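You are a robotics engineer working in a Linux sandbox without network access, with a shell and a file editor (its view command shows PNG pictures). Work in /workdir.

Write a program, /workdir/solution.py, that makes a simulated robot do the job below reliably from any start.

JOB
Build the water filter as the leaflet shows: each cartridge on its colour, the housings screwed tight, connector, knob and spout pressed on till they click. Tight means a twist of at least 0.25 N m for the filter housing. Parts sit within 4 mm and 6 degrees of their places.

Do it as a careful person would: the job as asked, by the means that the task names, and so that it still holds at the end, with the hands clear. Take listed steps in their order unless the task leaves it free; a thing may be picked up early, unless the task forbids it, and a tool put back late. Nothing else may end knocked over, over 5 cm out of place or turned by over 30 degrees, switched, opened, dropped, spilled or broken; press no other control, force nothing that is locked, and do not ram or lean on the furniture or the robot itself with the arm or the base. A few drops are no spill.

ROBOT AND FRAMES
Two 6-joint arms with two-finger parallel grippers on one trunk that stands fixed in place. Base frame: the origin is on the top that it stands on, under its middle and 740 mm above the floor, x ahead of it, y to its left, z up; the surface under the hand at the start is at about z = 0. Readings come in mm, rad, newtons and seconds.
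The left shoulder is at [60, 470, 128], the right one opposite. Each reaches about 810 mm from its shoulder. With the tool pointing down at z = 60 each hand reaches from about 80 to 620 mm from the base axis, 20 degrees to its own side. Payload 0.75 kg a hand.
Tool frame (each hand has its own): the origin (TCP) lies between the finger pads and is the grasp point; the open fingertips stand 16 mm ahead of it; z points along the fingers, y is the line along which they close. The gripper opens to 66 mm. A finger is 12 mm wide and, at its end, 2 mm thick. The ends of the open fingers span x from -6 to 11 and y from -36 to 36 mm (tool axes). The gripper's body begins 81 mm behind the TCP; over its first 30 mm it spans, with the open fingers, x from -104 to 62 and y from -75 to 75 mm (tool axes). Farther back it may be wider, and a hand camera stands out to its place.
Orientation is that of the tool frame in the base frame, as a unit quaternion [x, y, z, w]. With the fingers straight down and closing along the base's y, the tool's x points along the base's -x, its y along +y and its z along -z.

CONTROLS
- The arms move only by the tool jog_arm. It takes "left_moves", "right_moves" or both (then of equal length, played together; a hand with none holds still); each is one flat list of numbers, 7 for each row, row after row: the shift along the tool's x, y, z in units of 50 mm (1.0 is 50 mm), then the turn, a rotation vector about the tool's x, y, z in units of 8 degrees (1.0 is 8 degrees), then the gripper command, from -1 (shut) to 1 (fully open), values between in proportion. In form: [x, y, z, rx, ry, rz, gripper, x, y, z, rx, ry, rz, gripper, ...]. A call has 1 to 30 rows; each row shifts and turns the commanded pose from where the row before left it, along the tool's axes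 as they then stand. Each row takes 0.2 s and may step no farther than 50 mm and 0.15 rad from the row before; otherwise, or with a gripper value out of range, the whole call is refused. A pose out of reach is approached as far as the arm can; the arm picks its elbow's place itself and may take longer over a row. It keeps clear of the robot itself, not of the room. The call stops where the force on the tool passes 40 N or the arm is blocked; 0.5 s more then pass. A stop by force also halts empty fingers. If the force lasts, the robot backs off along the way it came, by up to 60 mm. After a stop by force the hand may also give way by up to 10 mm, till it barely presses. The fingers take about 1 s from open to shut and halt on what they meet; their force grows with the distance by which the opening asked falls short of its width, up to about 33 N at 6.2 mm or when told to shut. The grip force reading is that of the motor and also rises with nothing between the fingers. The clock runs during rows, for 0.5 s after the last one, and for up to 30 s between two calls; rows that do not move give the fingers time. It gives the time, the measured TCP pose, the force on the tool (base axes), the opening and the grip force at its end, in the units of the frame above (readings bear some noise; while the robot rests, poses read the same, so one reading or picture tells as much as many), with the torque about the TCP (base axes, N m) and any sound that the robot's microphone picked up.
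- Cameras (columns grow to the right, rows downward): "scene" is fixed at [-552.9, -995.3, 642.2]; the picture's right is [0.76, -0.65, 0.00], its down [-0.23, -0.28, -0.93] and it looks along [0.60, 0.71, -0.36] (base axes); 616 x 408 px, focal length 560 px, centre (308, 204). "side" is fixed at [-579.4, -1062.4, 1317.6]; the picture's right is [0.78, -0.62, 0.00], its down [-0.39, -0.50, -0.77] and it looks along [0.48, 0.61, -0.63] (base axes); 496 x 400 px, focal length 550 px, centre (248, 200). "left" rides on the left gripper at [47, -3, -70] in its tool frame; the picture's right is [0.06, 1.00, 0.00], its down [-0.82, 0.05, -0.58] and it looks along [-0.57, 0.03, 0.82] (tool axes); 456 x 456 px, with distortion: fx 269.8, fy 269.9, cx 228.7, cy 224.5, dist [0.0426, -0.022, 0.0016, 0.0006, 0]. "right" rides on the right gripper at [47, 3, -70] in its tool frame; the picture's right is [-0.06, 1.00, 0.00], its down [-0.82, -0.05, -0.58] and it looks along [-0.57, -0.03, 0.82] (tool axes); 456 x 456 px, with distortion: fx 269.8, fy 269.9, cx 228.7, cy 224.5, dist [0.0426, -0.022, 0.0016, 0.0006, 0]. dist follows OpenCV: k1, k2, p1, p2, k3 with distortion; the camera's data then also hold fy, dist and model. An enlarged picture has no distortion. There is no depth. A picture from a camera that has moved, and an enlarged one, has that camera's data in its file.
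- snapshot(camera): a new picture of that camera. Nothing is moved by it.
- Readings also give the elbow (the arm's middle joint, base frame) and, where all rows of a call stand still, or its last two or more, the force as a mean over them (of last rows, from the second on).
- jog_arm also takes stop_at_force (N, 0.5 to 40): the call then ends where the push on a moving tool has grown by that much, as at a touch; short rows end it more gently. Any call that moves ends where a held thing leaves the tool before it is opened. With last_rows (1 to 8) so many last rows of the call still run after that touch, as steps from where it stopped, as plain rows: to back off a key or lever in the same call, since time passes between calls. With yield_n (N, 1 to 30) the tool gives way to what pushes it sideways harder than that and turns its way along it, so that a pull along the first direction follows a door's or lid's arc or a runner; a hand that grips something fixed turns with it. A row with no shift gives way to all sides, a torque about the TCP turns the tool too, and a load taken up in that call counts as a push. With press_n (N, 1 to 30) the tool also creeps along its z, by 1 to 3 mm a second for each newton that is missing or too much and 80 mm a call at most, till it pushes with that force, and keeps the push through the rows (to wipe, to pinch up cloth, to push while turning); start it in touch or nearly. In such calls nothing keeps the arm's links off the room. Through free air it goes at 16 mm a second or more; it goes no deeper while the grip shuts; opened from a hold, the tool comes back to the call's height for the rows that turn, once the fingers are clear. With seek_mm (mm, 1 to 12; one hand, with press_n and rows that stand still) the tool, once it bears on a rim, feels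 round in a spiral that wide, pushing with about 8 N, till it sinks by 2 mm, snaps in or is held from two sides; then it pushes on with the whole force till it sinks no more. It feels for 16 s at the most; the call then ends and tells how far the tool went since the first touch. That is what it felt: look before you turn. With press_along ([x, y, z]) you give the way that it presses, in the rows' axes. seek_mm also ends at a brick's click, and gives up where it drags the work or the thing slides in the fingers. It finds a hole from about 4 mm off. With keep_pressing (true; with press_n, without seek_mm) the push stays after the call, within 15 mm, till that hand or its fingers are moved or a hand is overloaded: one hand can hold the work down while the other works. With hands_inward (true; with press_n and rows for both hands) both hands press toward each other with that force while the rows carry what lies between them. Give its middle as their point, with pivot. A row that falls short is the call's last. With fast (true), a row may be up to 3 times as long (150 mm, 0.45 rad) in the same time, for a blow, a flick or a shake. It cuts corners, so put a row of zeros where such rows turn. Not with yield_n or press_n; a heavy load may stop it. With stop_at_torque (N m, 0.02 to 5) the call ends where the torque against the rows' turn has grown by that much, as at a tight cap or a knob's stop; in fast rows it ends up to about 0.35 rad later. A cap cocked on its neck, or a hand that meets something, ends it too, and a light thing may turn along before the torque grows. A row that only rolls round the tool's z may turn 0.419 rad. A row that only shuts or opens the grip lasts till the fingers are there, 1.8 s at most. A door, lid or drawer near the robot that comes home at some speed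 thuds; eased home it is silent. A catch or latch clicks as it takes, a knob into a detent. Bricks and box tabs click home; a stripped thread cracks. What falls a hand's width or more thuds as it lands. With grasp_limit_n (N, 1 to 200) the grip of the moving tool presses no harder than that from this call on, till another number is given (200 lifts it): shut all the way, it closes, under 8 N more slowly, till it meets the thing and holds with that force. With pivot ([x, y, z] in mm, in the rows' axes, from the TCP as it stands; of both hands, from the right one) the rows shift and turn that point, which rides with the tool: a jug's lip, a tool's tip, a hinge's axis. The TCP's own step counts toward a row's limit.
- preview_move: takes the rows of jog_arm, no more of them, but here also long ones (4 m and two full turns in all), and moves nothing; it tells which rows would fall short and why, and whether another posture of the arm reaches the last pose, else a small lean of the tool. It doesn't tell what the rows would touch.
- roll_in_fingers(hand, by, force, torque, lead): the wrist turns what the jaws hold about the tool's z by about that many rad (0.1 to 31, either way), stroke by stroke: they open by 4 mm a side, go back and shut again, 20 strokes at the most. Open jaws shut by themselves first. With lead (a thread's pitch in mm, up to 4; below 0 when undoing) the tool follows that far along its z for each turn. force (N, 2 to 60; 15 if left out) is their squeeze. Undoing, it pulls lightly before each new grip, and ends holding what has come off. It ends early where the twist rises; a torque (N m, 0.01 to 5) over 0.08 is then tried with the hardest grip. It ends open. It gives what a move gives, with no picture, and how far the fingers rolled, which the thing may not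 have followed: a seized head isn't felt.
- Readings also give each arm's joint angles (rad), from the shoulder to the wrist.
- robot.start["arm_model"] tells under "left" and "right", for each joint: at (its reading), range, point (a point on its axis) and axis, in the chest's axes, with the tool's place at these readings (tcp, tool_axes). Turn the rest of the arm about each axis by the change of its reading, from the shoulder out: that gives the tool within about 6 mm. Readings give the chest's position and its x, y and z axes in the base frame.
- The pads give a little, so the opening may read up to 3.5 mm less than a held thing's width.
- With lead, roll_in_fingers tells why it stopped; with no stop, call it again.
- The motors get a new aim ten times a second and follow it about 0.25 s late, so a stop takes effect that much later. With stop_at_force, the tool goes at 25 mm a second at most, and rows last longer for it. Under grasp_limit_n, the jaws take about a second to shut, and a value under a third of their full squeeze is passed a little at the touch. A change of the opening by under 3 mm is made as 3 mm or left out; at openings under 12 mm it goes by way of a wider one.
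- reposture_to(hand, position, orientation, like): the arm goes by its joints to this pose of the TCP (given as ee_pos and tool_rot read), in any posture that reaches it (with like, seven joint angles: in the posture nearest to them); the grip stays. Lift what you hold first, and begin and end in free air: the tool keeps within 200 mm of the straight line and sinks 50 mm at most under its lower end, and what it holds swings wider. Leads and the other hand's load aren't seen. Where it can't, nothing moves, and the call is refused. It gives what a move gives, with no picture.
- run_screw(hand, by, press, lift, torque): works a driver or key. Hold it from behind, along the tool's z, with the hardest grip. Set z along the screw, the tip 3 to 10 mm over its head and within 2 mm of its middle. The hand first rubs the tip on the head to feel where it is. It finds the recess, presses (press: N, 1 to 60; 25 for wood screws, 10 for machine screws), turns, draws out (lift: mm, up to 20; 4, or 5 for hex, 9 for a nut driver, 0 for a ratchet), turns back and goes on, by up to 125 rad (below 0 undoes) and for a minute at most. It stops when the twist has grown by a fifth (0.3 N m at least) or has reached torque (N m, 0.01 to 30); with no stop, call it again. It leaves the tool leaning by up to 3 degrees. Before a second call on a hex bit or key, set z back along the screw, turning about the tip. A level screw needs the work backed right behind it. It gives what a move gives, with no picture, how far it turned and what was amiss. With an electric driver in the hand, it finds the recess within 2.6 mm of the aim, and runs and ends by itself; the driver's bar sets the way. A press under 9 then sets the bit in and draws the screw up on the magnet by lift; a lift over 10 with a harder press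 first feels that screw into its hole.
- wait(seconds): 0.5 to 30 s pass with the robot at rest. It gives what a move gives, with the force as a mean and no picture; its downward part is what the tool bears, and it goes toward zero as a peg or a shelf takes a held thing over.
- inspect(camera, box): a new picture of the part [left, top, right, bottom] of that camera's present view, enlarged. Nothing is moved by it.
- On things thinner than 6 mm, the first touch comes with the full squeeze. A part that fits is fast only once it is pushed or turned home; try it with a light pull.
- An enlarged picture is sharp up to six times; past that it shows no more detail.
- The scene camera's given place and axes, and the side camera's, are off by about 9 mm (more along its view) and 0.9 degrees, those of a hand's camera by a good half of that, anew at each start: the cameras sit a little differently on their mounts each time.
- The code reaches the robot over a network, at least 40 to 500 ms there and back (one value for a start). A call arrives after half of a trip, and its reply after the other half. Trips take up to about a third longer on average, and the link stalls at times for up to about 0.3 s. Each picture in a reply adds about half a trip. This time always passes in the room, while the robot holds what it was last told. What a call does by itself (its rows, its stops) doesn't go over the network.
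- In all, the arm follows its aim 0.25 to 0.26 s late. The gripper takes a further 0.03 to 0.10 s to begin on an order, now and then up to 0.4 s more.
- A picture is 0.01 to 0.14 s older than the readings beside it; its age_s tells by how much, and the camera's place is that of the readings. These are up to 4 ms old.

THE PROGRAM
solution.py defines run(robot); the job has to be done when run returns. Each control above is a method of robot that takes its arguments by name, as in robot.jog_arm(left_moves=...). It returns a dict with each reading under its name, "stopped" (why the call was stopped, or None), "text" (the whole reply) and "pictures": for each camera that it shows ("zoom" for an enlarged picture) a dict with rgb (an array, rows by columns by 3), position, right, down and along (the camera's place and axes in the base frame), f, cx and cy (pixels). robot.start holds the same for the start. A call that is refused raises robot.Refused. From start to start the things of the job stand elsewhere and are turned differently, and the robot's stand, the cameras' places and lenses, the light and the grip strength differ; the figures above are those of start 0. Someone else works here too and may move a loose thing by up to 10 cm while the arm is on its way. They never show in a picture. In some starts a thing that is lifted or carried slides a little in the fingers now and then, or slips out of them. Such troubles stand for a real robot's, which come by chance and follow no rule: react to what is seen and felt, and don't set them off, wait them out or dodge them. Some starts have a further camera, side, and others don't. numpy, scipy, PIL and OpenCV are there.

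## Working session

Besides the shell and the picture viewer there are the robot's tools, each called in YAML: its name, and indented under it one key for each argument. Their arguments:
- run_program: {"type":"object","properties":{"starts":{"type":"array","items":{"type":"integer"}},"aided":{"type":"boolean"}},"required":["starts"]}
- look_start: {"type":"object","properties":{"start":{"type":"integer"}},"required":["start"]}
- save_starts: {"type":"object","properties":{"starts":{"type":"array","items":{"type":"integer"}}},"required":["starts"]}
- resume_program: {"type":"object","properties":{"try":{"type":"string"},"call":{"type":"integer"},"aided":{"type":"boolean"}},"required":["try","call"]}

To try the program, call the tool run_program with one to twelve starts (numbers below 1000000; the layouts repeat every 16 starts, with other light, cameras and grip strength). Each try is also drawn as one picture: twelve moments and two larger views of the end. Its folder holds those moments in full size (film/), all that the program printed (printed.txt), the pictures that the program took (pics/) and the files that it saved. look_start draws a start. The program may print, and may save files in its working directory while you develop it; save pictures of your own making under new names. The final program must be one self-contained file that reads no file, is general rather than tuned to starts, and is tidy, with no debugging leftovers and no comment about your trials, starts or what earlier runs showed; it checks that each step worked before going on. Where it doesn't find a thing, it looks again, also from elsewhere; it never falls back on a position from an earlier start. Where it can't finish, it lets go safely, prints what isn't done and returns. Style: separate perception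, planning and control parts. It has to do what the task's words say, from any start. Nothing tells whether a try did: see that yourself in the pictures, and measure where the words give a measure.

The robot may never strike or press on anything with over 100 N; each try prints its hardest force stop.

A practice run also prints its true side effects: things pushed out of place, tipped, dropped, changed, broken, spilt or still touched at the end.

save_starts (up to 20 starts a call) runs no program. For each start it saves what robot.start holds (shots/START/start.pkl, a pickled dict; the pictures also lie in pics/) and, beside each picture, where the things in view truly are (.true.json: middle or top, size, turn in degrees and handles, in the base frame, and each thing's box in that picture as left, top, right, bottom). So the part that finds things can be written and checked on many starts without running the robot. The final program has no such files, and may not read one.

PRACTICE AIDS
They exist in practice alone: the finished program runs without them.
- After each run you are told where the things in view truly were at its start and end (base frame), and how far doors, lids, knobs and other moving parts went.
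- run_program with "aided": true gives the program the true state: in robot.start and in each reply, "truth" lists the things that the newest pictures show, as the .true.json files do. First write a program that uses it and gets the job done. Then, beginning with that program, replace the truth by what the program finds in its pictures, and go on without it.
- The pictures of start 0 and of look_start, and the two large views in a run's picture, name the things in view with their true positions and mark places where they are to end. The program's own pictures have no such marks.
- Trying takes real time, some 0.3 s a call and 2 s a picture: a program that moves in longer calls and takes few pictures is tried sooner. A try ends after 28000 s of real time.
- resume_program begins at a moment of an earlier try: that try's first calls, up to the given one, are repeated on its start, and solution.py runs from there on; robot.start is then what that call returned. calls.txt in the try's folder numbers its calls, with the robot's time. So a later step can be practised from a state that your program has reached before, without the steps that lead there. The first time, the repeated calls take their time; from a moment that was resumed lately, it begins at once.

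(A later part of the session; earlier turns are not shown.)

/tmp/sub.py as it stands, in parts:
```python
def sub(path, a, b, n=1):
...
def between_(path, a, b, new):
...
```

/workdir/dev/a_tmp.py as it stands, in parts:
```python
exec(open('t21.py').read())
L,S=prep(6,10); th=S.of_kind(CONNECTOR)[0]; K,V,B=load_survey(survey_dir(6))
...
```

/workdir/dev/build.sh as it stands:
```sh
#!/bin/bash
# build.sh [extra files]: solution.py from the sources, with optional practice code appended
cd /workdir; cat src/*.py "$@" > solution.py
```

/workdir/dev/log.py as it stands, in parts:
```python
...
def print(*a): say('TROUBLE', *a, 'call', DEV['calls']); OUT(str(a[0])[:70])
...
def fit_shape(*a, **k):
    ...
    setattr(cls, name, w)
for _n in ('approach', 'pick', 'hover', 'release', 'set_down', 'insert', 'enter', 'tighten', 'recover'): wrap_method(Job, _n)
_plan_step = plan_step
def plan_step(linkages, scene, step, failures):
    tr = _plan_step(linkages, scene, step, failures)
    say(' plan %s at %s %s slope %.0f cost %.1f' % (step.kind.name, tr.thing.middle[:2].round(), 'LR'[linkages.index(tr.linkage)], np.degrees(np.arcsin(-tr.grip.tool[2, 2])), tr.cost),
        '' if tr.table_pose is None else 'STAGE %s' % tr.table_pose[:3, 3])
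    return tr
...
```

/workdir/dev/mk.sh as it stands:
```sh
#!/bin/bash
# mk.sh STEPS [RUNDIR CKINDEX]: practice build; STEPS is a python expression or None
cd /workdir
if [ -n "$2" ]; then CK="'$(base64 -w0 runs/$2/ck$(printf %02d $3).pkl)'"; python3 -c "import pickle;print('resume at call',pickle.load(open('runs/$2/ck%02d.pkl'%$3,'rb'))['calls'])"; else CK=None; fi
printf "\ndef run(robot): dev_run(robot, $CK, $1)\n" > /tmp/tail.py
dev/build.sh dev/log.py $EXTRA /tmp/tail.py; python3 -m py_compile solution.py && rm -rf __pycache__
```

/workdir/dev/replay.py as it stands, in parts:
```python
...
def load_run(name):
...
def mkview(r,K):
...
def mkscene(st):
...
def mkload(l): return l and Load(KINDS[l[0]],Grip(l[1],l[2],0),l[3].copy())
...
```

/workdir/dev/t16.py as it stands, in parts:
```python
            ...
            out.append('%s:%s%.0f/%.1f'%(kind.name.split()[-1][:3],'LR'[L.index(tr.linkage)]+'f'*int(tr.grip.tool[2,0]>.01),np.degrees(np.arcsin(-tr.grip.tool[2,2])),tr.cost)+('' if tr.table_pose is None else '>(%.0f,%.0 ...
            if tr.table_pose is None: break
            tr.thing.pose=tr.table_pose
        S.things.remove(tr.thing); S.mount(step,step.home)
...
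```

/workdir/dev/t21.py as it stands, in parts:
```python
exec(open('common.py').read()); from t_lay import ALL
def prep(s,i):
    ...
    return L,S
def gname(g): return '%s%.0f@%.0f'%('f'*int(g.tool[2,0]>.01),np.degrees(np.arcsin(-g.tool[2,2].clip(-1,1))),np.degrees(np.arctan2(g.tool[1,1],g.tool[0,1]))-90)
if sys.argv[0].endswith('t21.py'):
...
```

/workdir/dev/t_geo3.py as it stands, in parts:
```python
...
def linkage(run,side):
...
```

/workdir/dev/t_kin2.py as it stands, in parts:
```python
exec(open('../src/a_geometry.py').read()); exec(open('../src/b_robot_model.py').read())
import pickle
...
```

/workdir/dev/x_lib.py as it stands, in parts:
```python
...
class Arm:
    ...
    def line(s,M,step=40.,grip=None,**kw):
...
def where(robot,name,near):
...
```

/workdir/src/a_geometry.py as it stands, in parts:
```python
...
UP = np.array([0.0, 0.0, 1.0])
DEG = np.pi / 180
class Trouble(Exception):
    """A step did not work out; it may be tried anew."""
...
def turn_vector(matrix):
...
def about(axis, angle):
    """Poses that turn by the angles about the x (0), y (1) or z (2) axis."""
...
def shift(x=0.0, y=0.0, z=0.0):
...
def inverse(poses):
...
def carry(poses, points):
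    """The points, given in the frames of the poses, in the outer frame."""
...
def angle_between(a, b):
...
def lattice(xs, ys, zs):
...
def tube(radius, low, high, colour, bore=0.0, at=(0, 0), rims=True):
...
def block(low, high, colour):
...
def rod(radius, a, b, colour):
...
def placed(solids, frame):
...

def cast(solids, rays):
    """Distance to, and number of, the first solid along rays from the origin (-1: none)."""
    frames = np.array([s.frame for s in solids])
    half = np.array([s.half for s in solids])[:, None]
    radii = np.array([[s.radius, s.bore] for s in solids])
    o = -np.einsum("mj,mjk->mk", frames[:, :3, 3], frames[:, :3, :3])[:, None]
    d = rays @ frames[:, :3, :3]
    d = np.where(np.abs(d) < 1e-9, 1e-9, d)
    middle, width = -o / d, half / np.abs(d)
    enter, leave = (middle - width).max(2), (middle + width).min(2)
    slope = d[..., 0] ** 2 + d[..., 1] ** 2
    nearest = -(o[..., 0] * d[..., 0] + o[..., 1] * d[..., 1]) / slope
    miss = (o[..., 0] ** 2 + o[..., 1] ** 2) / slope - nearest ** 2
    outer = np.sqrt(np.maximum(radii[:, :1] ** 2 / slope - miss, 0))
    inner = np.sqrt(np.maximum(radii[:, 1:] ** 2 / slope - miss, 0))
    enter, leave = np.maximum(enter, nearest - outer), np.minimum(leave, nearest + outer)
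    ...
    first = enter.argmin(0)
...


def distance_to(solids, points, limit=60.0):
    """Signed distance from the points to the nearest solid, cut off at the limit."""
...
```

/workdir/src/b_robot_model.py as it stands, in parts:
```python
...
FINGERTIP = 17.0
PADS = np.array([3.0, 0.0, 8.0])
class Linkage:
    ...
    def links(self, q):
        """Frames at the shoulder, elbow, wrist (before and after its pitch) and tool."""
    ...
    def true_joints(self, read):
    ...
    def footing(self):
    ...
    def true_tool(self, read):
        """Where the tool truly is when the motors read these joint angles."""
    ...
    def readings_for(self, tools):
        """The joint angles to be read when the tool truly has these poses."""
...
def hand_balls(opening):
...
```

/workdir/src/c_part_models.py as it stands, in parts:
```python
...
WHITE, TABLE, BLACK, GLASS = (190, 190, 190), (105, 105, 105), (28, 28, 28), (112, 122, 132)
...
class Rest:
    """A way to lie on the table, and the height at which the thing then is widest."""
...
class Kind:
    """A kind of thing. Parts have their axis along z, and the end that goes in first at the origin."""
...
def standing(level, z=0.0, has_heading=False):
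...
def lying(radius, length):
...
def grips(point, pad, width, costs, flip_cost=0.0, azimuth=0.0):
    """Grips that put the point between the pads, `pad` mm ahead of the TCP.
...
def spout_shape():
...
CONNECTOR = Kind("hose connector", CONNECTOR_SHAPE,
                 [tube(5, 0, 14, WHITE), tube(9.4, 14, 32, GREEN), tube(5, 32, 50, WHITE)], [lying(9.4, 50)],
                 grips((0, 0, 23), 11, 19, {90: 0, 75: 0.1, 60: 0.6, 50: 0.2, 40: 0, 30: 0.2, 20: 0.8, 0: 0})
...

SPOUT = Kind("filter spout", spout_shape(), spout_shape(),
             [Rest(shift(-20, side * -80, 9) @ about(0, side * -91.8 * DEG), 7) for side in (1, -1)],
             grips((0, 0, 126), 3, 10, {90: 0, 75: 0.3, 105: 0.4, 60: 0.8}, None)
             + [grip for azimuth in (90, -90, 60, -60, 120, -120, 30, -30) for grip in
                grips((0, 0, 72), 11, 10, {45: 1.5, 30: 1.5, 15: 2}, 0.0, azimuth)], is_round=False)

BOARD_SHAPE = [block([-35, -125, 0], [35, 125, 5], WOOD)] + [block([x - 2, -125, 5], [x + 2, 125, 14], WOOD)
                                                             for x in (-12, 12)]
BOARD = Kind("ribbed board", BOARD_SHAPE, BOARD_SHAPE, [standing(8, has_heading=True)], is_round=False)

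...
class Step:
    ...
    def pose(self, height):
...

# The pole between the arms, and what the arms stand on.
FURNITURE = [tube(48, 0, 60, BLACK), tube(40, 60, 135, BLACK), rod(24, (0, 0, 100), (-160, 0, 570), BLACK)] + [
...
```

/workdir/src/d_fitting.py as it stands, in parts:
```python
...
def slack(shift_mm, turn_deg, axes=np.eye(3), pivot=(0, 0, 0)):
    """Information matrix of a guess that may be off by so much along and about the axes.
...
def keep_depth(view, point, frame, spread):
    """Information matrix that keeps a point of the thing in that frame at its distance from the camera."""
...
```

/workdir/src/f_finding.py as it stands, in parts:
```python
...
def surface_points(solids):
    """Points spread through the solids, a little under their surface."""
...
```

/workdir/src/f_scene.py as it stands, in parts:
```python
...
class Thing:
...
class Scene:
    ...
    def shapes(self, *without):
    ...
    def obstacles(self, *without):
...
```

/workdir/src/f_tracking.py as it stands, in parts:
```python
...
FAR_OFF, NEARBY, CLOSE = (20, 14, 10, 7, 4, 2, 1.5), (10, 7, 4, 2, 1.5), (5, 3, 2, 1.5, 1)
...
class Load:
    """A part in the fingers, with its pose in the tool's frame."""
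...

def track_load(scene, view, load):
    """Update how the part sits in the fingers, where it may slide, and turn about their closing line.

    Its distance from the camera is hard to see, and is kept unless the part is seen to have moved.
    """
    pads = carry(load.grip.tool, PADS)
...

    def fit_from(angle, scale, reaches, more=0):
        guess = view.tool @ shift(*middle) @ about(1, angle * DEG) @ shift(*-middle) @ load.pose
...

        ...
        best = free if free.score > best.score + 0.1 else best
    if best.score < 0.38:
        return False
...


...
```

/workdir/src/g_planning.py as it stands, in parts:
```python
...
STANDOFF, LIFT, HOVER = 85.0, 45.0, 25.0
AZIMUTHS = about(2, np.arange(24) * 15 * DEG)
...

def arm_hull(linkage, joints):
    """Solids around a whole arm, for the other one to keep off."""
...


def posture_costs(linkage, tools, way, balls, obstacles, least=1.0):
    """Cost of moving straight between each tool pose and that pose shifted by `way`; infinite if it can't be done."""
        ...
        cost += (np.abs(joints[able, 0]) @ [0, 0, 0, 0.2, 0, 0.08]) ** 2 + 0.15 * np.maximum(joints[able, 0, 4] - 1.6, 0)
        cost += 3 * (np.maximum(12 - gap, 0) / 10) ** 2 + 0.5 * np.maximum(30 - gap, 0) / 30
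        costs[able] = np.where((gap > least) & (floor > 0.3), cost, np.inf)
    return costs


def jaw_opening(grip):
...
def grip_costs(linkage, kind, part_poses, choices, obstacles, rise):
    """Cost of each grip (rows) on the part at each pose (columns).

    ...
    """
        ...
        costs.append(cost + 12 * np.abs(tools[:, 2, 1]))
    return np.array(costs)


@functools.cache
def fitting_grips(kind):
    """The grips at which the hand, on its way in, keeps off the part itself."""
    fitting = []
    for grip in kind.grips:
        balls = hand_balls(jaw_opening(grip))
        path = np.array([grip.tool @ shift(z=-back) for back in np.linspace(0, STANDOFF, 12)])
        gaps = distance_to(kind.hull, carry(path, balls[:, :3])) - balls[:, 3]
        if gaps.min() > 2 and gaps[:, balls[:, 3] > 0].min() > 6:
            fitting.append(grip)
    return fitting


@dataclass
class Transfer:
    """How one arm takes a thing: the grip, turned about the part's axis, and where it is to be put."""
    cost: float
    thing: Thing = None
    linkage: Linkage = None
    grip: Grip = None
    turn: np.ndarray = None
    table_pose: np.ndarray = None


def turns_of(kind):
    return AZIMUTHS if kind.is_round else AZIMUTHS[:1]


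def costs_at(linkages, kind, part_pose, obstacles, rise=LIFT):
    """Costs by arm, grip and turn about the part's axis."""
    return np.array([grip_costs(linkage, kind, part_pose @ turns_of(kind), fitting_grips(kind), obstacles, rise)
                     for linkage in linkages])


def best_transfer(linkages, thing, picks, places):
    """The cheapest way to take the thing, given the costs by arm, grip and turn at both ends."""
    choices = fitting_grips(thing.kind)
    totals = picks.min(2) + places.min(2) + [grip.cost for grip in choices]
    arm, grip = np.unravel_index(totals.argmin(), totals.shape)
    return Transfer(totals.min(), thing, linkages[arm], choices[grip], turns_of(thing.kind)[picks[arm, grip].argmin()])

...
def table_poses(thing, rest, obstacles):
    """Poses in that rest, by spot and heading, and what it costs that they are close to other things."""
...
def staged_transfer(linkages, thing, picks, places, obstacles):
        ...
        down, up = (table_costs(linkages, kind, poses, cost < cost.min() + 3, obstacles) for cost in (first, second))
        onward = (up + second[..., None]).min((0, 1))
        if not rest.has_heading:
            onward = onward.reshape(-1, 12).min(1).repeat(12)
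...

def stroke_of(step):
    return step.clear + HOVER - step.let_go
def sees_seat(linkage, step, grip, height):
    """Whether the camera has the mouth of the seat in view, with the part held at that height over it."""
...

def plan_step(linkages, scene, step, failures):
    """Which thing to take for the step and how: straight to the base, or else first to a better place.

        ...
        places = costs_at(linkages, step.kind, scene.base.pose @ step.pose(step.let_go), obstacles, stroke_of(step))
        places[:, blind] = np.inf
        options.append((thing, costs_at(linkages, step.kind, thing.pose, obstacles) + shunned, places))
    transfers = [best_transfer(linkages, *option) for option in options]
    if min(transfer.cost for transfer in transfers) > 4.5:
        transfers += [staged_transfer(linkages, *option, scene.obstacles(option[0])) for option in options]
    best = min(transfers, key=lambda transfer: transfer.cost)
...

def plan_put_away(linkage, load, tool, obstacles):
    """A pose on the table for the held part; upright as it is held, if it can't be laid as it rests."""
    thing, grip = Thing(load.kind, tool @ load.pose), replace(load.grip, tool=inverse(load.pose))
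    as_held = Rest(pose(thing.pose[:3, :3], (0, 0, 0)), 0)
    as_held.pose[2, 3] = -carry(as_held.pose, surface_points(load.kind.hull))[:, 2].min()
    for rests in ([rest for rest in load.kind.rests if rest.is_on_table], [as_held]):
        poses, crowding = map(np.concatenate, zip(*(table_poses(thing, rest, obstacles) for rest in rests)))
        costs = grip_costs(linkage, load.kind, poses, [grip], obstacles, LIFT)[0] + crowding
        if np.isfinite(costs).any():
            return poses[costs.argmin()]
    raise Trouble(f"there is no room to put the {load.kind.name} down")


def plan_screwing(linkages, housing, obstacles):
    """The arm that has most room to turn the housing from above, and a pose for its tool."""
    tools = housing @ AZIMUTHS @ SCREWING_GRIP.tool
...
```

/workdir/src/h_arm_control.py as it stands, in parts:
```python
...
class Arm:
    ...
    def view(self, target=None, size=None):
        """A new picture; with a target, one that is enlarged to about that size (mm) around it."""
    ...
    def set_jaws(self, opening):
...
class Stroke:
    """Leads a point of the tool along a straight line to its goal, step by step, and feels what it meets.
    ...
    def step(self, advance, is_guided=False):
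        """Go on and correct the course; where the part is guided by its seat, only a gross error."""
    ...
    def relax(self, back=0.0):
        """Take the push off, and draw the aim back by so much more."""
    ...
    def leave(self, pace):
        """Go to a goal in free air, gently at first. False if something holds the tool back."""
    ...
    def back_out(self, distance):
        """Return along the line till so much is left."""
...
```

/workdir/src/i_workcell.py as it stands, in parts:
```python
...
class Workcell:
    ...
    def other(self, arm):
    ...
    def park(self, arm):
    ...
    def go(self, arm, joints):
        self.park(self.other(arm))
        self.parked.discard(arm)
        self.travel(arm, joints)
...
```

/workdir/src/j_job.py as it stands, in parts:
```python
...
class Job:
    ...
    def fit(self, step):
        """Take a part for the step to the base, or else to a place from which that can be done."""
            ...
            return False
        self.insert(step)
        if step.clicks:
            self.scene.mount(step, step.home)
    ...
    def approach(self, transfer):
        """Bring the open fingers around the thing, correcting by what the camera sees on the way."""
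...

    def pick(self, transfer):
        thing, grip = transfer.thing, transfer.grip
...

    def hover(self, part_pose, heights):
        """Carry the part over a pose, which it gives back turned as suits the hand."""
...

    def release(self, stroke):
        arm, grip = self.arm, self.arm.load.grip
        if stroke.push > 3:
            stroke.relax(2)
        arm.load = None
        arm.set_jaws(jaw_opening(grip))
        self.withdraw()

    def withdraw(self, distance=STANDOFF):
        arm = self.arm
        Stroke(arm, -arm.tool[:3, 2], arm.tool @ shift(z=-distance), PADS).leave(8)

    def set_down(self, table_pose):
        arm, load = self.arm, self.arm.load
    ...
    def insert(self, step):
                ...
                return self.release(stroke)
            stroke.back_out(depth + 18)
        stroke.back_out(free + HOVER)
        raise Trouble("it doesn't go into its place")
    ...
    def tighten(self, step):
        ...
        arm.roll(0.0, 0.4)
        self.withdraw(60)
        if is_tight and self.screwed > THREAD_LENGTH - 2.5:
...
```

View /tmp/m.png

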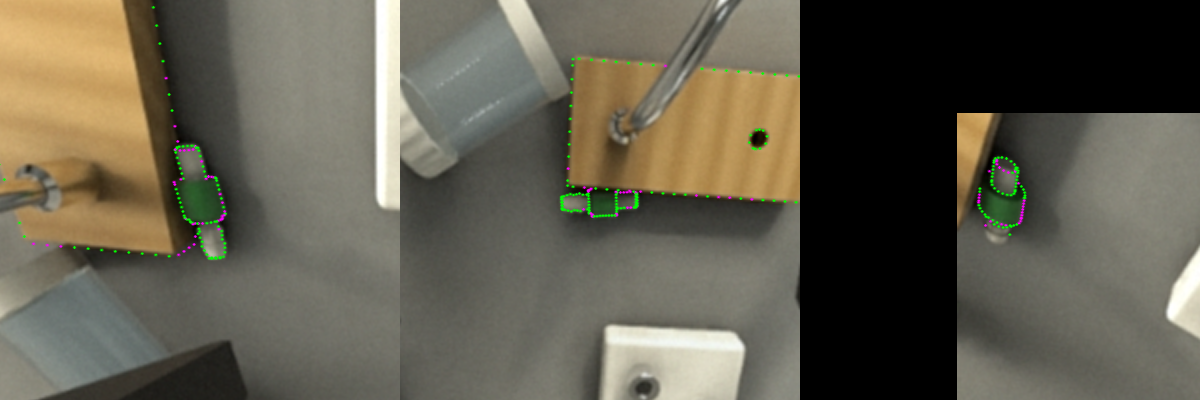

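```bash
cd /workdir; cat /tmp/sub.py; python3 - <<'E'
exec(open('/tmp/sub.py').read())
C='src/c_part_models.py'; G='src/g_planning.py'; J='src/j_job.py'; W='src/i_workcell.py'; T='src/f_tracking.py'
sub(C,"tube(5, 32, 50, WHITE)], [lying(9.4, 50)],","tube(5, 32, 50, WHITE)], [lying(9.4, 50), standing(30)],")
between_(C,"SPOUT = Kind(","BOARD_SHAPE =",'''SPOUT = Kind("filter spout", spout_shape(), spout_shape(),
             [Rest(shift(-20, side * -80, 10.5) @ about(0, side * -92 * DEG), 7) for side in (1, -1)],
             grips((0, 0, 126), 3, 10, {90: 0, 75: 0.3, 105: 0.4, 60: 0.8}, None)
             + [grip for azimuth in range(-120, 121, 30) for grip in
                grips((0, 0, 64), 9, 10, {45: 1.8, 30: 1.5, 15: 1.5}, 0.5, azimuth)]
             + [grip for azimuth in (90, -90) for grip in
                grips((0, 0, 32), 11, 18, {40: 1.5, 30: 1.5, 15: 1.5, 0: 1.5}, 0.5, azimuth)], is_round=False)

''')
between_(G,"def arm_hull(","def posture_costs",'''def hand_hull(tool):
    return placed([block([-112, -76, -230], [62, 76, -65], BLACK), block([-25, -50, -65], [28, 50, -20], BLACK),
                   block([-14, -35, -20], [19, 35, 17], BLACK)], tool)


def arm_hull(linkage, joints):
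    """Solids around a whole arm, for the other one to keep off."""
    _, elbow, forearm, _, tool = (linkage.footing() @ link for link in linkage.links(linkage.true_joints(joints)))
    return [rod(55, linkage.shoulder, elbow[:3, 3], BLACK), rod(45, elbow[:3, 3], forearm[:3, 3], BLACK), *hand_hull(tool)]


''')
sub(G,"obstacles, least=1.0):","obstacles, least=-2.0):")
sub(G,"0.5 * np.maximum(30 - gap, 0) / 30\n","0.5 * np.maximum(30 - gap, 0) / 30 + 3 * np.maximum(1 - gap, 0)\n")
sub(G,'''    """How one arm takes a thing: the grip, turned about the part's axis, and where it is to be put."""''','''    """How one arm takes a thing: the grip, turned about the part's axis, and what is done with it then.

    It may have to be put down at a pose on the table, or be passed from hand to hand. For each pass
    there are the costs, by arm and grip, of the rest of the way.
    """''')
sub(G,"    table_pose: np.ndarray = None\n","    table_pose: np.ndarray = None\n    passes: tuple = ()\n")
sub(G,"def stroke_of(step):",'''@functools.cache
def pass_costs(kind):
    """Cost of passing the part from a hand with one grip (rows) to a hand with another (columns)."""
    choices = fitting_grips(kind)
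    balls = hand_balls(max(map(jaw_opening, choices)))
    ways = np.array([[grip.tool @ shift(z=-back) for back in (0, STANDOFF / 2, STANDOFF)] for grip in choices])
    gaps = np.array([(distance_to(hand_hull(grip.tool), carry(ways, balls[:, :3]), 85.0) - balls[:, 3]).min((1, 2))
                     for grip in choices])
    gaps = np.minimum(gaps, gaps.T)
    return np.where(gaps > 10, 3 + np.maximum(35 - gaps, 0) / 10, np.inf) + [grip.cost for grip in choices]


def passed_transfers(linkages, thing, picks, places):
    """The cheapest ways to take the thing to its goal by passing it to the other hand, or there and back."""
    passes, onward = (), places.min(2)
    for _ in range(2):
        passes, onward = (onward, *passes), (pass_costs(thing.kind) + onward[::-1, None]).min(2)
        yield replace(best_transfer(linkages, thing, picks, onward[..., None]), passes=passes)


def plan_meeting(linkages, giver, load, onward, obstacles):
    """The posture in which to hold the load out, and how the other arm takes it there."""
    kind, taker = load.kind, linkages[1 - linkages.index(giver)]
    choices = fitting_grips(kind)
    onward = onward[linkages.index(taker)] + pass_costs(kind)[choices.index(load.grip)]
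    poses = np.array([shift(*place) @ about(0, lean * DEG) @ AZIMUTHS[::2] @ shift(*-kind.middle) for lean in (-45, 0, 45)
                      for place in lattice((230, 330), (-80, 0, 80), (140, 220))]).reshape(-1, 4, 4)
    poses = poses[distance_to(obstacles, carry(poses, surface_points(kind.hull))).min(1) > 30]
    give = grip_costs(giver, kind, poses, [replace(load.grip, tool=inverse(load.pose))], obstacles, 0)[0]
    poses, give, likely = poses[np.isfinite(give)], give[np.isfinite(give)], np.argsort(onward)[:8]
    if not len(poses):
        raise Trouble(f"the {kind.name} can't be held out")
    totals = grip_costs(taker, kind, poses, [choices[k] for k in likely], obstacles, 0) + give + onward[likely, None]
    options = []
    for row, column in zip(*np.unravel_index(np.argsort(totals, None)[:15], totals.shape)):
        joints, grip = giver.readings_for(poses[column] @ inverse(load.pose)), choices[likely[row]]
        beside = grip_costs(taker, kind, poses[[column]], [grip], arm_hull(giver, joints), 0)[0, 0]
        options.append((joints, Transfer(totals[row, column] + beside, None, taker, grip, np.eye(4))))
    joints, transfer = min(options, key=lambda option: option[1].cost)
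    if not np.isfinite(transfer.cost):
        raise Trouble(f"the {kind.name} can't be passed to the other hand")
    return joints, transfer


def stroke_of(step):''')
sub(G,'''    if min(transfer.cost for transfer in transfers) > 4.5:
        transfers += [staged''','''    if not step.kind.is_round:
        transfers += passed_transfers(linkages, *options[0])
    elif min(transfer.cost for transfer in transfers) > 4.5:
        transfers += [staged''')
sub(G,"    return np.array(costs)\n","    return np.array(costs)\n")
sub(G,'''    """Which thing to take for the step and how: straight to the base, or else first to a better place.''','''    """Which thing to take for the step and how: straight to the base, or by way of the table or the other hand.''')
between_(G,"def plan_put_away(","def plan_screwing",'''def plan_put_away(linkage, load, tool, obstacles):
    """A pose on the table for the held part. If it can't be laid as it rests, it is leant as low as it goes."""
    thing, grip = Thing(load.kind, tool @ load.pose), replace(load.grip, tool=inverse(load.pose))
    ways = [[rest.pose for rest in load.kind.rests if rest.is_on_table]]
    ways += [about(0, np.array([lean, -lean]) * DEG) for lean in (60, 40, 20)] + [[pose(thing.pose[:3, :3], 0)]]
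    for way in ways:
        rests = [Rest(shift(z=-lowest_point(load.kind.hull, frame)) @ frame, 0) for frame in way]
        poses, crowding = map(np.concatenate, zip(*(table_poses(thing, rest, obstacles) for rest in rests)))
        costs = grip_costs(linkage, load.kind, poses, [grip], obstacles, LIFT)[0] + crowding
        if np.isfinite(costs).any():
            return poses[costs.argmin()]
    raise Trouble(f"there is no room to put the {load.kind.name} down")


''')
sub('src/a_geometry.py',"def cast(solids, rays):",'''def lowest_point(solids, frame):
    """The height of the lowest point of round solids, given in that frame."""
    return min(s.frame[2, 3] - abs(s.frame[2, 2]) * s.half[2] - np.hypot(*s.frame[2, :2]) * s.radius
               for s in placed(solids, frame))


def cast(solids, rays):''')
sub(W,'''        self.park(self.other(arm))
        self.parked.discard(arm)''','''        if not self.other(arm).load:
            self.park(self.other(arm))
        self.parked.discard(arm)''')
between_(J,"    def pick(self, transfer):","    def hover(",'''    def grasp(self, transfer):
        thing, grip = transfer.thing, transfer.grip
        stroke = self.approach(transfer)
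        arm = self.arm
        held = inverse(arm.tool) @ thing.pose
        arm.set_jaws(0)
        if abs(arm.opening + 0.8 - grip.width) > min(4.5, 0.45 * grip.width):
            arm.set_jaws(jaw_opening(grip))
            stroke.back_out(STANDOFF)
            raise Trouble("the fingers didn't close on it")
        self.scene.things.remove(thing)
        arm.load = Load(thing.kind, grip, shift(y=-(held @ grip.tool)[1, 3]) @ held)

    def pick(self, transfer):
        self.grasp(transfer)
        arm = self.arm
        if not Stroke(arm, UP, shift(z=LIFT) @ arm.tool, arm.load.pose[:3, 3]).leave(7):
            raise Trouble("it doesn't come free")

    def pass_on(self, onward):
        """Hold the load out, and take it with the other hand."""
        giver, scene = self.arm, self.scene
        joints, transfer = plan_meeting(self.cell.linkages, giver.linkage, giver.load, onward, scene.obstacles())
        self.cell.go(giver, joints)
        for last_try in (False, False, True):
            track_load(scene, giver.view(), giver.load)
            transfer.thing = Thing(giver.load.kind, giver.tool @ giver.load.pose)
            scene.things.append(transfer.thing)
            try:
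                self.grasp(transfer)
                break
            except Trouble:
                scene.things = [thing for thing in scene.things if thing is not transfer.thing]
                self.arm, self.last_seen = giver, None
                giver.set_jaws(0)
                if last_try:
                    raise
        self.let_go(giver)

''')
between_(J,"    def release(self, stroke):","    def set_down(",'''    def release(self, stroke):
        if stroke.push > 3:
            stroke.relax(2)
        self.let_go(self.arm)

    def let_go(self, arm):
        grip, arm.load = arm.load.grip, None
        arm.set_jaws(jaw_opening(grip))
        withdraw(arm, STANDOFF)

''')
sub(J,"        self.withdraw(60)","        withdraw(arm, 60)")
sub(J,"        self.insert(step)\n","        for onward in transfer.passes:\n            self.pass_on(onward)\n        self.insert(step)\n")
open('src/h_arm_control.py','a').write('''

def withdraw(arm, distance):
    """Draw the open hand back along its fingers."""
    Stroke(arm, -arm.tool[:3, 2], arm.tool @ shift(z=-distance), PADS).leave(8)
''')
E
cd dev; python3 - <<'E'
s=open('t16.py').read()
s=s.replace("            if tr.table_pose is None: break\n","""            if tr.passes:
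                load=Load(kind,tr.grip,inverse(tr.grip.tool)); k_=tr.linkage; ob=S.obstacles(tr.thing)
                for on in tr.passes:
                    try: q,t2=plan_meeting(L,k_,load,on,ob)
                    except Trouble as e: out.append(str(e)); break
                    P=k_.true_tool(q)@load.pose; out.append('[%s] =>%s%s/%.1f at %s lean %.0f'%(gname(load.grip),'LR'[L.index(t2.linkage)],gname(t2.grip),t2.cost,carry(P,kind.middle).round(),np.degrees(np.arcsin(P[1,2]))))
                    load=Load(kind,t2.grip,inverse(t2.grip.tool)); k_=t2.linkage
            if tr.table_pose is None: break
""").replace("exec(open('common.py').read()); from t_lay import ALL","exec(open('t21.py').read())")
open('t16.py','w').write(s)
E
(ST='range(9,12)' python3 t16.py 0 1 2 3 4 5 6 7 > /tmp/o1 2>&1 &  ST='range(9,12)' python3 t16.py 8 9 10 11 12 13 15 > /tmp/o2 2>&1; wait; cat /tmp/o1 /tmp/o2)
```

```text
def sub(path, a, b, n=1):
    path='/workdir/'+path; s=open(path).read(); assert a in s, (path,a); open(path,'w').write(s.replace(a,b) if n==0 else s.replace(a,b,n))
def between_(path, a, b, new):
    path='/workdir/'+path; s=open(path).read(); i=s.index(a); j=s.index(b,i) if b else len(s); open(path,'w').write(s[:i]+new+s[j:])
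0 3s kno:L75/1.7 con:NONE spo:R90/7.8 [90@0] =>Lf15@-210/8.4 at [330. -80. 140.] lean -0
1 5s kno:R90/0.9 con:R40/4.6>(110,190,1) con:L90/0.9 spo:R90/0.3
2 4s kno:R90/0.9 con:R-0/6.8>(200,-180,0) con:Lf40/1.1 spo:Rf75/0.7
3 1s kno:R90/1.2 con:L20/2.8 spo:R90/0.3
4 4s kno:R90/0.9 con:Rf-0/5.6>(365,-120,0) con:Lf40/1.2 spo:R90/0.3
5 4s kno:R90/4.1>(335,-5,1) kno:L90/0.9 con:R40/1.5 spo:R90/7.7 [90@0] =>Lf15@-150/8.3 at [330. -80. 140.] lean -0
6 4s kno:R75/2.2 con:R-0/20.2>(110,-240,0) con:Lf40/1.1 spo:R90/0.7
7 6s kno:R90/0.9 con:Rf40/4.6>(110,-125,1) con:L75/1.1 spo:R90/0.3
8 5s kno:R90/0.9 con:R40/6.7>(425,85,1) con:L90/0.9 spo:R90/0.3
9 4s kno:R75/1.8 con:R-0/5.5>(408,-147,0) con:Lf40/1.1 spo:R90/0.3
10 1s kno:R90/0.9 con:L30/1.9 spo:R90/0.4
11 2s kno:L90/0.9 con:Rf30/2.3 spo:R90/7.6 [90@0] =>Lf30@-180/8.6 at [230.  80. 220.] lean -45
12 6s kno:Lf60/3.1 con:Lf40/5.8>(350,115,1) con:L90/2.3 spo:L45/3.5
13 4s kno:R90/0.9 con:Rf-0/5.8>(98,-162,0) con:Lf40/1.3 spo:R90/0.3
15 5s kno:Lf60/3.1 con:R-0/8.3>(432,-138,0) con:Rf40/1.2 spo:R90/8.4 [90@0] =>Lf15@-150/9.1 at [330. -80. 140.] lean -0
```

```bash
cd /workdir; python3 - <<'E'
exec(open('/tmp/sub.py').read())
G='src/g_planning.py'; J='src/j_job.py'; T='src/f_tracking.py'
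sub(G,'''        onward = (up + second[..., None]).min((0, 1))
''','''        # From a roomy place there is always a way on, if only to yet another place.
        onward = np.minimum((up + second[..., None]).min((0, 1)), 15)
''')
between_(G,"def plan_step(","    options = []",'''def sight_cost(linkage, step, grip):
    """What it costs that the seat is out of the camera's view, or that a narrow one lies behind the fingers."""
    if not sees_seat(linkage, step, grip, step.clear + 15):
        return np.inf
    return 1.5 * (step.clicks and grip.tool[2, 0] > 0.55)


def plan_step(linkages, scene, step, failures):
    """Which thing to take for the step and how: straight to the base, or by way of the table or the other hand.

    The transfers that have failed make their arm and grip dearer.
    """
    shunned = np.array([[[1.5 * sum(tried.linkage is linkage and tried.grip is grip for tried in failures)]
                         for grip in fitting_grips(step.kind)] for linkage in linkages])
    sight = [[sight_cost(linkages[0], step, grip)] for grip in fitting_grips(step.kind)]
''')
sub(G,'''        places[:, blind] = np.inf
        options.append((thing, costs_at(linkages, step.kind, thing.pose, obstacles) + shunned, places))''','''        options.append((thing, costs_at(linkages, step.kind, thing.pose, obstacles) + shunned, places + sight))''')
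sub(T,'''def track_load(scene, view, load):
    """Update how the part sits in the fingers, where it may slide, and turn about their closing line.

    Its distance from the camera is hard to see, and is kept unless the part is seen to have moved.
    """''','''def track_load(scene, view, load):
    """Update how the part sits in the fingers, where it may slide, and turn about their closing line.

    Its distance from the camera is hard to see, and is kept unless the part is seen to have moved.
    """''')
between_(T,"    def fit_from(angle, scale","    if best.score < 0.38",'''    def fit_from(angle, slide, scale, reaches, more=0):
        guess = view.tool @ shift(*middle) @ about(1, angle * DEG) @ shift(*-middle) @ load.pose @ shift(z=slide)
        prior = slack(scale * np.array([3, 1.5, 3]), scale * turns, view.tool[:3, :3], guess[:3, :3] @ (pads - slide * UP))
        return fit_shape([view], load.kind.shape, guess, prior + more, scene.shapes(), reaches)

    best = fit_from(0, 0, 0.3, CLOSE, keep_depth(view, held[:3, 3], held, 0.08))
    moved = np.linalg.norm(carry(best.pose, pads) - carry(held, pads))
    if load.was_pushed or best.score < 0.5 or moved > 1.5 or angle_between(best.pose[:3, 2], held[:3, 2]) > 3 * DEG:
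        fits = [fit_from(0, slide, 1, NEARBY) for slide in np.arange(0, 0.18 * load.kind.size, 5.0)]
        fits += [fit_from(angle, 0, 1.5, FAR_OFF) for angle in (0, -12, 12, -25, 25)]
        free = max(fits, key=lambda fit: fit.score)
        best = free if free.score > best.score + 0.08 else best
''')
sub(T,"    pose: np.ndarray\n\n\ndef aligned","    pose: np.ndarray\n    was_pushed: bool = False\n\n\ndef aligned")
sub(J,"            stroke.back_out(depth + 18)\n","            arm.load.was_pushed = True\n            stroke.back_out(depth + 18)\n")
E
cd dev; cat > a_tmp.py <<'E'
exec(open('replay.py').read())
R,K=load_run('038')
for n in (11,12,13):
    r=R[n]; v=mkview(r,K)
    for name,st,a,b in r['uses']:
        if name=='track_load':
            S=mkscene(st); l=mkload(a); l.was_pushed=True; p=l.pose.copy(); t=time.time(); print(n,track_load(S,v,l),(inverse(p)@l.pose)[:3,3],turn_vector((inverse(p)@l.pose)[:3,:3])/DEG,time.time()-t, SPOUT.size)
E
python3 a_tmp.py; (python3 t16.py 0 1 2 3 4 5 6 7 > /tmp/o1 2>&1 &  python3 t16.py 8 9 10 11 12 13 15 > /tmp/o2 2>&1; wait; cat /tmp/o1 /tmp/o2 | sed 's/rin:[^ ]* //g; s/car:[LR]90\/[01].[0-9] //g')
```

```text
11 True [-1.48  0.07 -0.34] [ 0.07  0.52 -0.02] 0.3848426342010498 237.3187116821169
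12 True [-3.16 -0.59 26.33] [-0.28  2.44 -0.  ] 0.38352155685424805 237.3187116821169
13 True [ 0.93  0.28 15.54] [-0.02 -0.61 -0.05] 0.382230281829834 237.3187116821169
0 29s hou:Rf30/0.7 hou:Rf50/2.8 hou:Rf10/2.0 kno:L75/1.7 con:L-0/20.3>(322,77,0) con:Rf40/4.6>(155,-110,1) con:L75/1.3 spo:R90/9.3 [90@0] =>Lf15@-210/9.9 at [330. -80. 140.] lean -0
1 27s car:L75/0.5 hou:Rf20/1.0 hou:Rf30/2.5 hou:Rf10/1.1 kno:R90/0.9 con:R40/4.6>(110,190,1) con:L90/0.9 spo:R90/0.3
2 18s hou:Lf30/0.8 hou:Lf40/3.9 hou:Rf30/0.7 kno:R90/0.9 con:R-0/7.0>(200,-180,0) con:L40/1.3 spo:Rf75/0.7
3 26s car:L75/0.4 hou:Lf20/0.9 hou:R10/4.7>(110,-125,1) hou:Lf30/0.8 hou:Rf10/1.2 kno:R90/1.2 con:L20/2.8 spo:R90/0.3
4 34s car:L75/0.5 hou:Rf40/2.2 hou:R30/4.0>(380,160,1) hou:L90/0.5 hou:Rf20/1.2 kno:R90/0.9 con:Rf-0/5.9>(380,-45,0) con:L40/1.4 spo:R90/0.3
5 32s car:L75/0.4 hou:Rf30/0.8 hou:Rf20/0.9 hou:R20/4.5>(350,-65,1) hou:Lf30/0.6 kno:R90/4.1>(335,-5,1) kno:L90/0.9 con:R40/1.5 spo:R90/9.2 [90@0] =>Lf15@-150/9.8 at [330. -80. 140.] lean -0
6 36s car:L75/0.4 hou:Rf30/0.7 hou:R20/4.2>(110,205,1) hou:L90/0.5 hou:Rf20/0.9 kno:R75/2.2 con:R-0/20.5>(98,-177,0) con:L40/1.4 spo:R90/0.7
7 30s hou:Rf30/1.3 hou:Rf30/4.4>(140,-35,1) hou:L90/0.5 hou:Rf10/2.7 kno:R90/0.9 con:Rf40/4.6>(110,-125,1) con:L75/1.1 spo:R90/0.3
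8 28s car:L75/0.4 car:L75/0.5 car:R60/0.7 hou:Rf30/0.8 hou:Rf30/2.2 hou:Rf20/0.9 kno:R90/0.9 con:R40/6.7>(425,85,1) con:L90/0.9 spo:R90/0.3
9 31s hou:Rf30/0.8 hou:R40/3.9>(395,85,1) hou:L90/0.5 hou:Rf60/3.7 kno:R75/1.8 con:R-0/5.7>(352,-57,0) con:L40/1.3 spo:R90/0.3
10 22s hou:Lf30/0.6 hou:Lf40/2.1 hou:Rf30/0.6 kno:R90/0.9 con:L30/1.9 spo:R90/0.4
11 20s hou:Lf30/0.7 hou:Rf30/0.7 hou:Lf30/0.7 kno:L90/0.9 con:R20/2.7 spo:R90/9.1 [90@0] =>Lf30@-180/10.1 at [230.  80. 220.] lean -45
12 24s hou:L90/0.5 hou:Lf60/2.8 hou:R-45/5.9>(306,90,0) hou:Lf30/0.6 kno:Lf60/3.1 con:Lf40/5.8>(350,115,1) con:L90/2.3 spo:L45/3.5
13 26s car:L75/0.6 hou:Rf20/1.0 hou:Rf30/1.9 hou:Rf10/2.6 kno:R90/0.9 con:Rf-0/6.2>(98,-162,0) con:L30/1.7 spo:R90/0.3
15 29s car:L75/0.5 hou:Rf20/1.4 hou:Rf10/1.8 hou:R20/7.7>(365,25,1) hou:Lf30/0.6 kno:Lf60/3.1 con:R-0/8.4>(207,-272,0) con:R40/1.3 spo:R90/9.9 [90@0] =>Lf15@-150/10.6 at [330. -80. 140.] lean -0
```

```bash
cd /workdir; python3 - <<'E'
exec(open('/tmp/sub.py').read())
G='src/g_planning.py'; B='src/b_robot_model.py'
between_(G,"def hand_hull(tool):","def arm_hull(","")
sub(G,'''    return [rod(55, linkage.shoulder, elbow[:3, 3], BLACK), rod(45, elbow[:3, 3], forearm[:3, 3], BLACK), *hand_hull(tool)]''',
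'''    return [rod(55, linkage.shoulder, elbow[:3, 3], BLACK), rod(45, elbow[:3, 3], forearm[:3, 3], BLACK),
            *placed(HAND_HULL, tool)]''')
sub(G,"distance_to(hand_hull(grip.tool),","distance_to(placed(HAND_HULL, grip.tool),")
sub('src/c_part_models.py',"# The pole between the arms,",'''# A hand with its fingers half open, for the other hand to keep off.
HAND_HULL = [block([-14, -35, -20], [19, 35, FINGERTIP], BLACK), block([-24, -46, -67], [28, 46, -20], BLACK),
             block([-24, -79, -95], [28, 79, -67], BLACK), block([28, -16, -95], [66, 16, -63], BLACK),
             block([-117, -28, -140], [-24, 28, -88], BLACK), tube(48, -235, -85, BLACK)]

# The pole between the arms,''')
E
cd dev;  ST='[11]' python3 t16.py 0 5 11 12 15
```

```text
0 1s spo:R90/9.3 [90@0] =>Lf15@-210/9.9 at [330. -80. 140.] lean -0
5 1s spo:R90/7.1 [90@0] =>L15@-90/7.9 at [330. -80. 140.] lean -0
11 1s spo:R90/9.1 [90@0] =>Lf30@-180/10.1 at [230.  80. 220.] lean -45
12 1s spo:L45/3.5
15 1s spo:R90/9.9 [90@0] =>Lf15@-150/10.6 at [330. -80. 140.] lean -0
```

```bash
cd /workdir/dev; cat > a_tmp.py <<'E'
exec(open('t21.py').read())
G=fitting_grips(SPOUT); P=pass_costs(SPOUT)
nm=[gname(g)+('s' if g.width>12 else '') for g in G]
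print(len(G),len(SPOUT.grips))
for k in range(4): print(nm[k],' '.join('%s:%.1f'%(n,c) for n,c in zip(nm,P[:,k]) if np.isfinite(c)))
E
python3 a_tmp.py; python3 t21.py 11 0 5 | grep "pick R"
```

```text
72 74
90@0 f15@-270:5.2 f15@-240:5.4 f15@-210:5.0 f30@-180:5.3 f15@-180:4.3 f15@-150:5.0 f15@-120:5.4 f15@-90:5.2 15@90s:4.7 f15@-90s:3.9 -0@90s:3.0 f-0@-90s:3.0 15@-90s:4.7 f15@-270s:3.9 -0@-90s:3.0 f-0@-270s:3.0
75@0 f15@60:5.3 f15@-270:5.5 f15@-210:5.4 f15@-180:4.4 f15@-150:5.4 f15@-90:5.5 f15@-60:5.3 15@90s:5.1 f15@-90s:4.2 -0@90s:3.3 f-0@-90s:3.3 15@-90s:5.1 f15@-270s:4.2 -0@-90s:3.3 f-0@-270s:3.3
f75@0 f15@-270:5.7 f15@-240:5.4 15@-30:5.4 f15@-210:5.2 f30@-180:5.6 15@0:4.9 f15@-180:4.7 15@30:5.4 f15@-150:5.2 f15@-120:5.4 f15@-90:5.7 15@90s:5.3 f15@-90s:4.3 -0@90s:3.4 f-0@-90s:3.4 15@-90s:5.3 f15@-270s:4.3 -0@-90s:3.4 f-0@-270s:3.4
60@0 15@-120:6.0 f15@60:5.9 f15@-270:5.8 f15@-90:5.8 15@-240:6.0 f15@-60:5.9 15@90s:5.8 f15@-90s:4.8 -0@90s:3.8 f-0@-90s:3.8 15@-90s:5.8 f15@-270s:4.8 -0@-90s:3.8 f-0@-270s:3.8
   pick R 90@0:0.1 75@0:0.2 f75@0:0.1 f45@60:0.7 30@-120!:0.8 15@-120!:1.5 45@30!:0.5 f45@-150:0.5 30@30!:1.2 f30@-150:1.2 45@60!:0.7 f45@-120:0.6 30@60!:0.7 f30@-120:0.6 15@60!:0.7 45@90!:0.8 f45@-90:0.8 30@90!:0.9 f30@-90:1.0 15@90!:2.9 f45@-60:1.3 30@-240!:1.2 f30@-60:1.1 15@-240!:8.7 40@90:12.5 f40@-90:4.7 30@90:11.9
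   pick R 90@0:0.2 75@0:0.2 f75@0:0.2 60@0!:0.5 f45@60:0.6 30@-120!:0.7 f30@60:0.7 15@-120!:0.8 45@-90:0.8 f45@-270:0.7 30@-90!:1.2 f30@-270:1.1 45@-60:1.5 f45@-240:1.2 45@0:1.2 f45@-180:0.9 45@30:0.5 f45@-150:0.4 30@30!:1.1 f30@-150:1.0 45@60:0.7 f45@-120:0.6 30@60!:0.7 f30@-120:0.6 15@60!:2.2 45@90:0.8 f45@-90:0.7 30@90!:0.9 f30@-90:0.9 15@90!:1.6 f45@-60:0.8 30@-240!:1.1 f30@-60:1.1 15@-240!:6.2 40@90:5.9 f40@-90:3.6 30@90:5.3 40@-90:5.8 f40@-270:3.5 30@-90:5.4
```

```bash
cd /workdir; python3 - <<'E'
exec(open('/tmp/sub.py').read())
G='src/g_planning.py'; C='src/c_part_models.py'
sub(C,'''             + [grip for azimuth in range(-120, 121, 30) for grip in
                grips((0, 0, 64), 9, 10, {45: 1.8, 30: 1.5, 15: 1.5}, 0.5, azimuth)]''','''             + grips((-34, 0, 154), 9, 10, {90: 0.5, 75: 0.5, 60: 0.6}, 0.0, 180)
             + grips((-58, 0, 144), 9, 10, {45: 1, 30: 1, 15: 1}, 0.0, 180)
             + [grip for azimuth in range(-120, 121, 30) for grip in
                grips((0, 0, 64), 9, 10, {45: 1.8, 30: 1.5}, 0.5, azimuth)]''')
between_(G,"def sight_cost(","def plan_step(",'''def seating_cost(linkage, step, grip):
    """What it costs to push a part off its axis, or to have its seat out of view or behind the fingers."""
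    is_off_axis = np.linalg.norm(carry(grip.tool, PADS)[:2]) > 15
    if not sees_seat(linkage, step, grip, step.clear + 15) or (step.clicks and is_off_axis):
        return np.inf
    return 1.5 * (step.clicks and grip.tool[2, 0] > 0.55)


''')
sub(G,"    sight = [[sight_cost(","    seating = [[seating_cost(")
sub(G,"places + sight))","places + seating))")
E
cd dev; sed -i "s/def gname(g): return '%s%.0f@%.0f'%(/def gname(g): return 'z%.0f'%carry(g.tool,PADS)[2]+'%s%.0f@%.0f'%('_'+/" t21.py;  ST='[11]' python3 t16.py 0 5 11 12 15 3 2
```

```text
0 1s spo:R90/7.3 [z155_90@-180] =>Lz64_f30@-210/7.1 at [230. -80. 140.] lean -0
5 1s spo:R75/6.1 [z155_75@-180] =>Lz33_15@-90/6.4 at [230. -80. 220.] lean -0
11 1s spo:R45/7.4 [z145_45@-180] =>Lz34_30@-90/6.9 at [230. -80. 220.] lean 0
12 1s spo:L45/3.5
15 1s spo:R15/7.2 [z144_15@-180] =>Lz121_75@0/4.2 at [330.  80. 220.] lean 0
3 1s spo:R90/0.3
2 1s spo:Rf75/0.7
```

```bash
cd /workdir; python3 - <<'E'
exec(open('/tmp/sub.py').read())
sub('dev/log.py',"for _n in ('approach', 'pick',","for _n in ('approach', 'pass_on', 'pick',")
sub('dev/log.py',"        '' if tr.table_pose is None else 'STAGE %s' % tr.table_pose[:3, 3])","        'f' * int(tr.grip.tool[2, 0] > .01), 'PASS' * len(tr.passes), '' if tr.table_pose is None else 'STAGE %s up %.0f' % (tr.table_pose[:3, 3], tr.table_pose[2, 2]))")
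E
dev/mk.sh None
```

```text
(no output)
```

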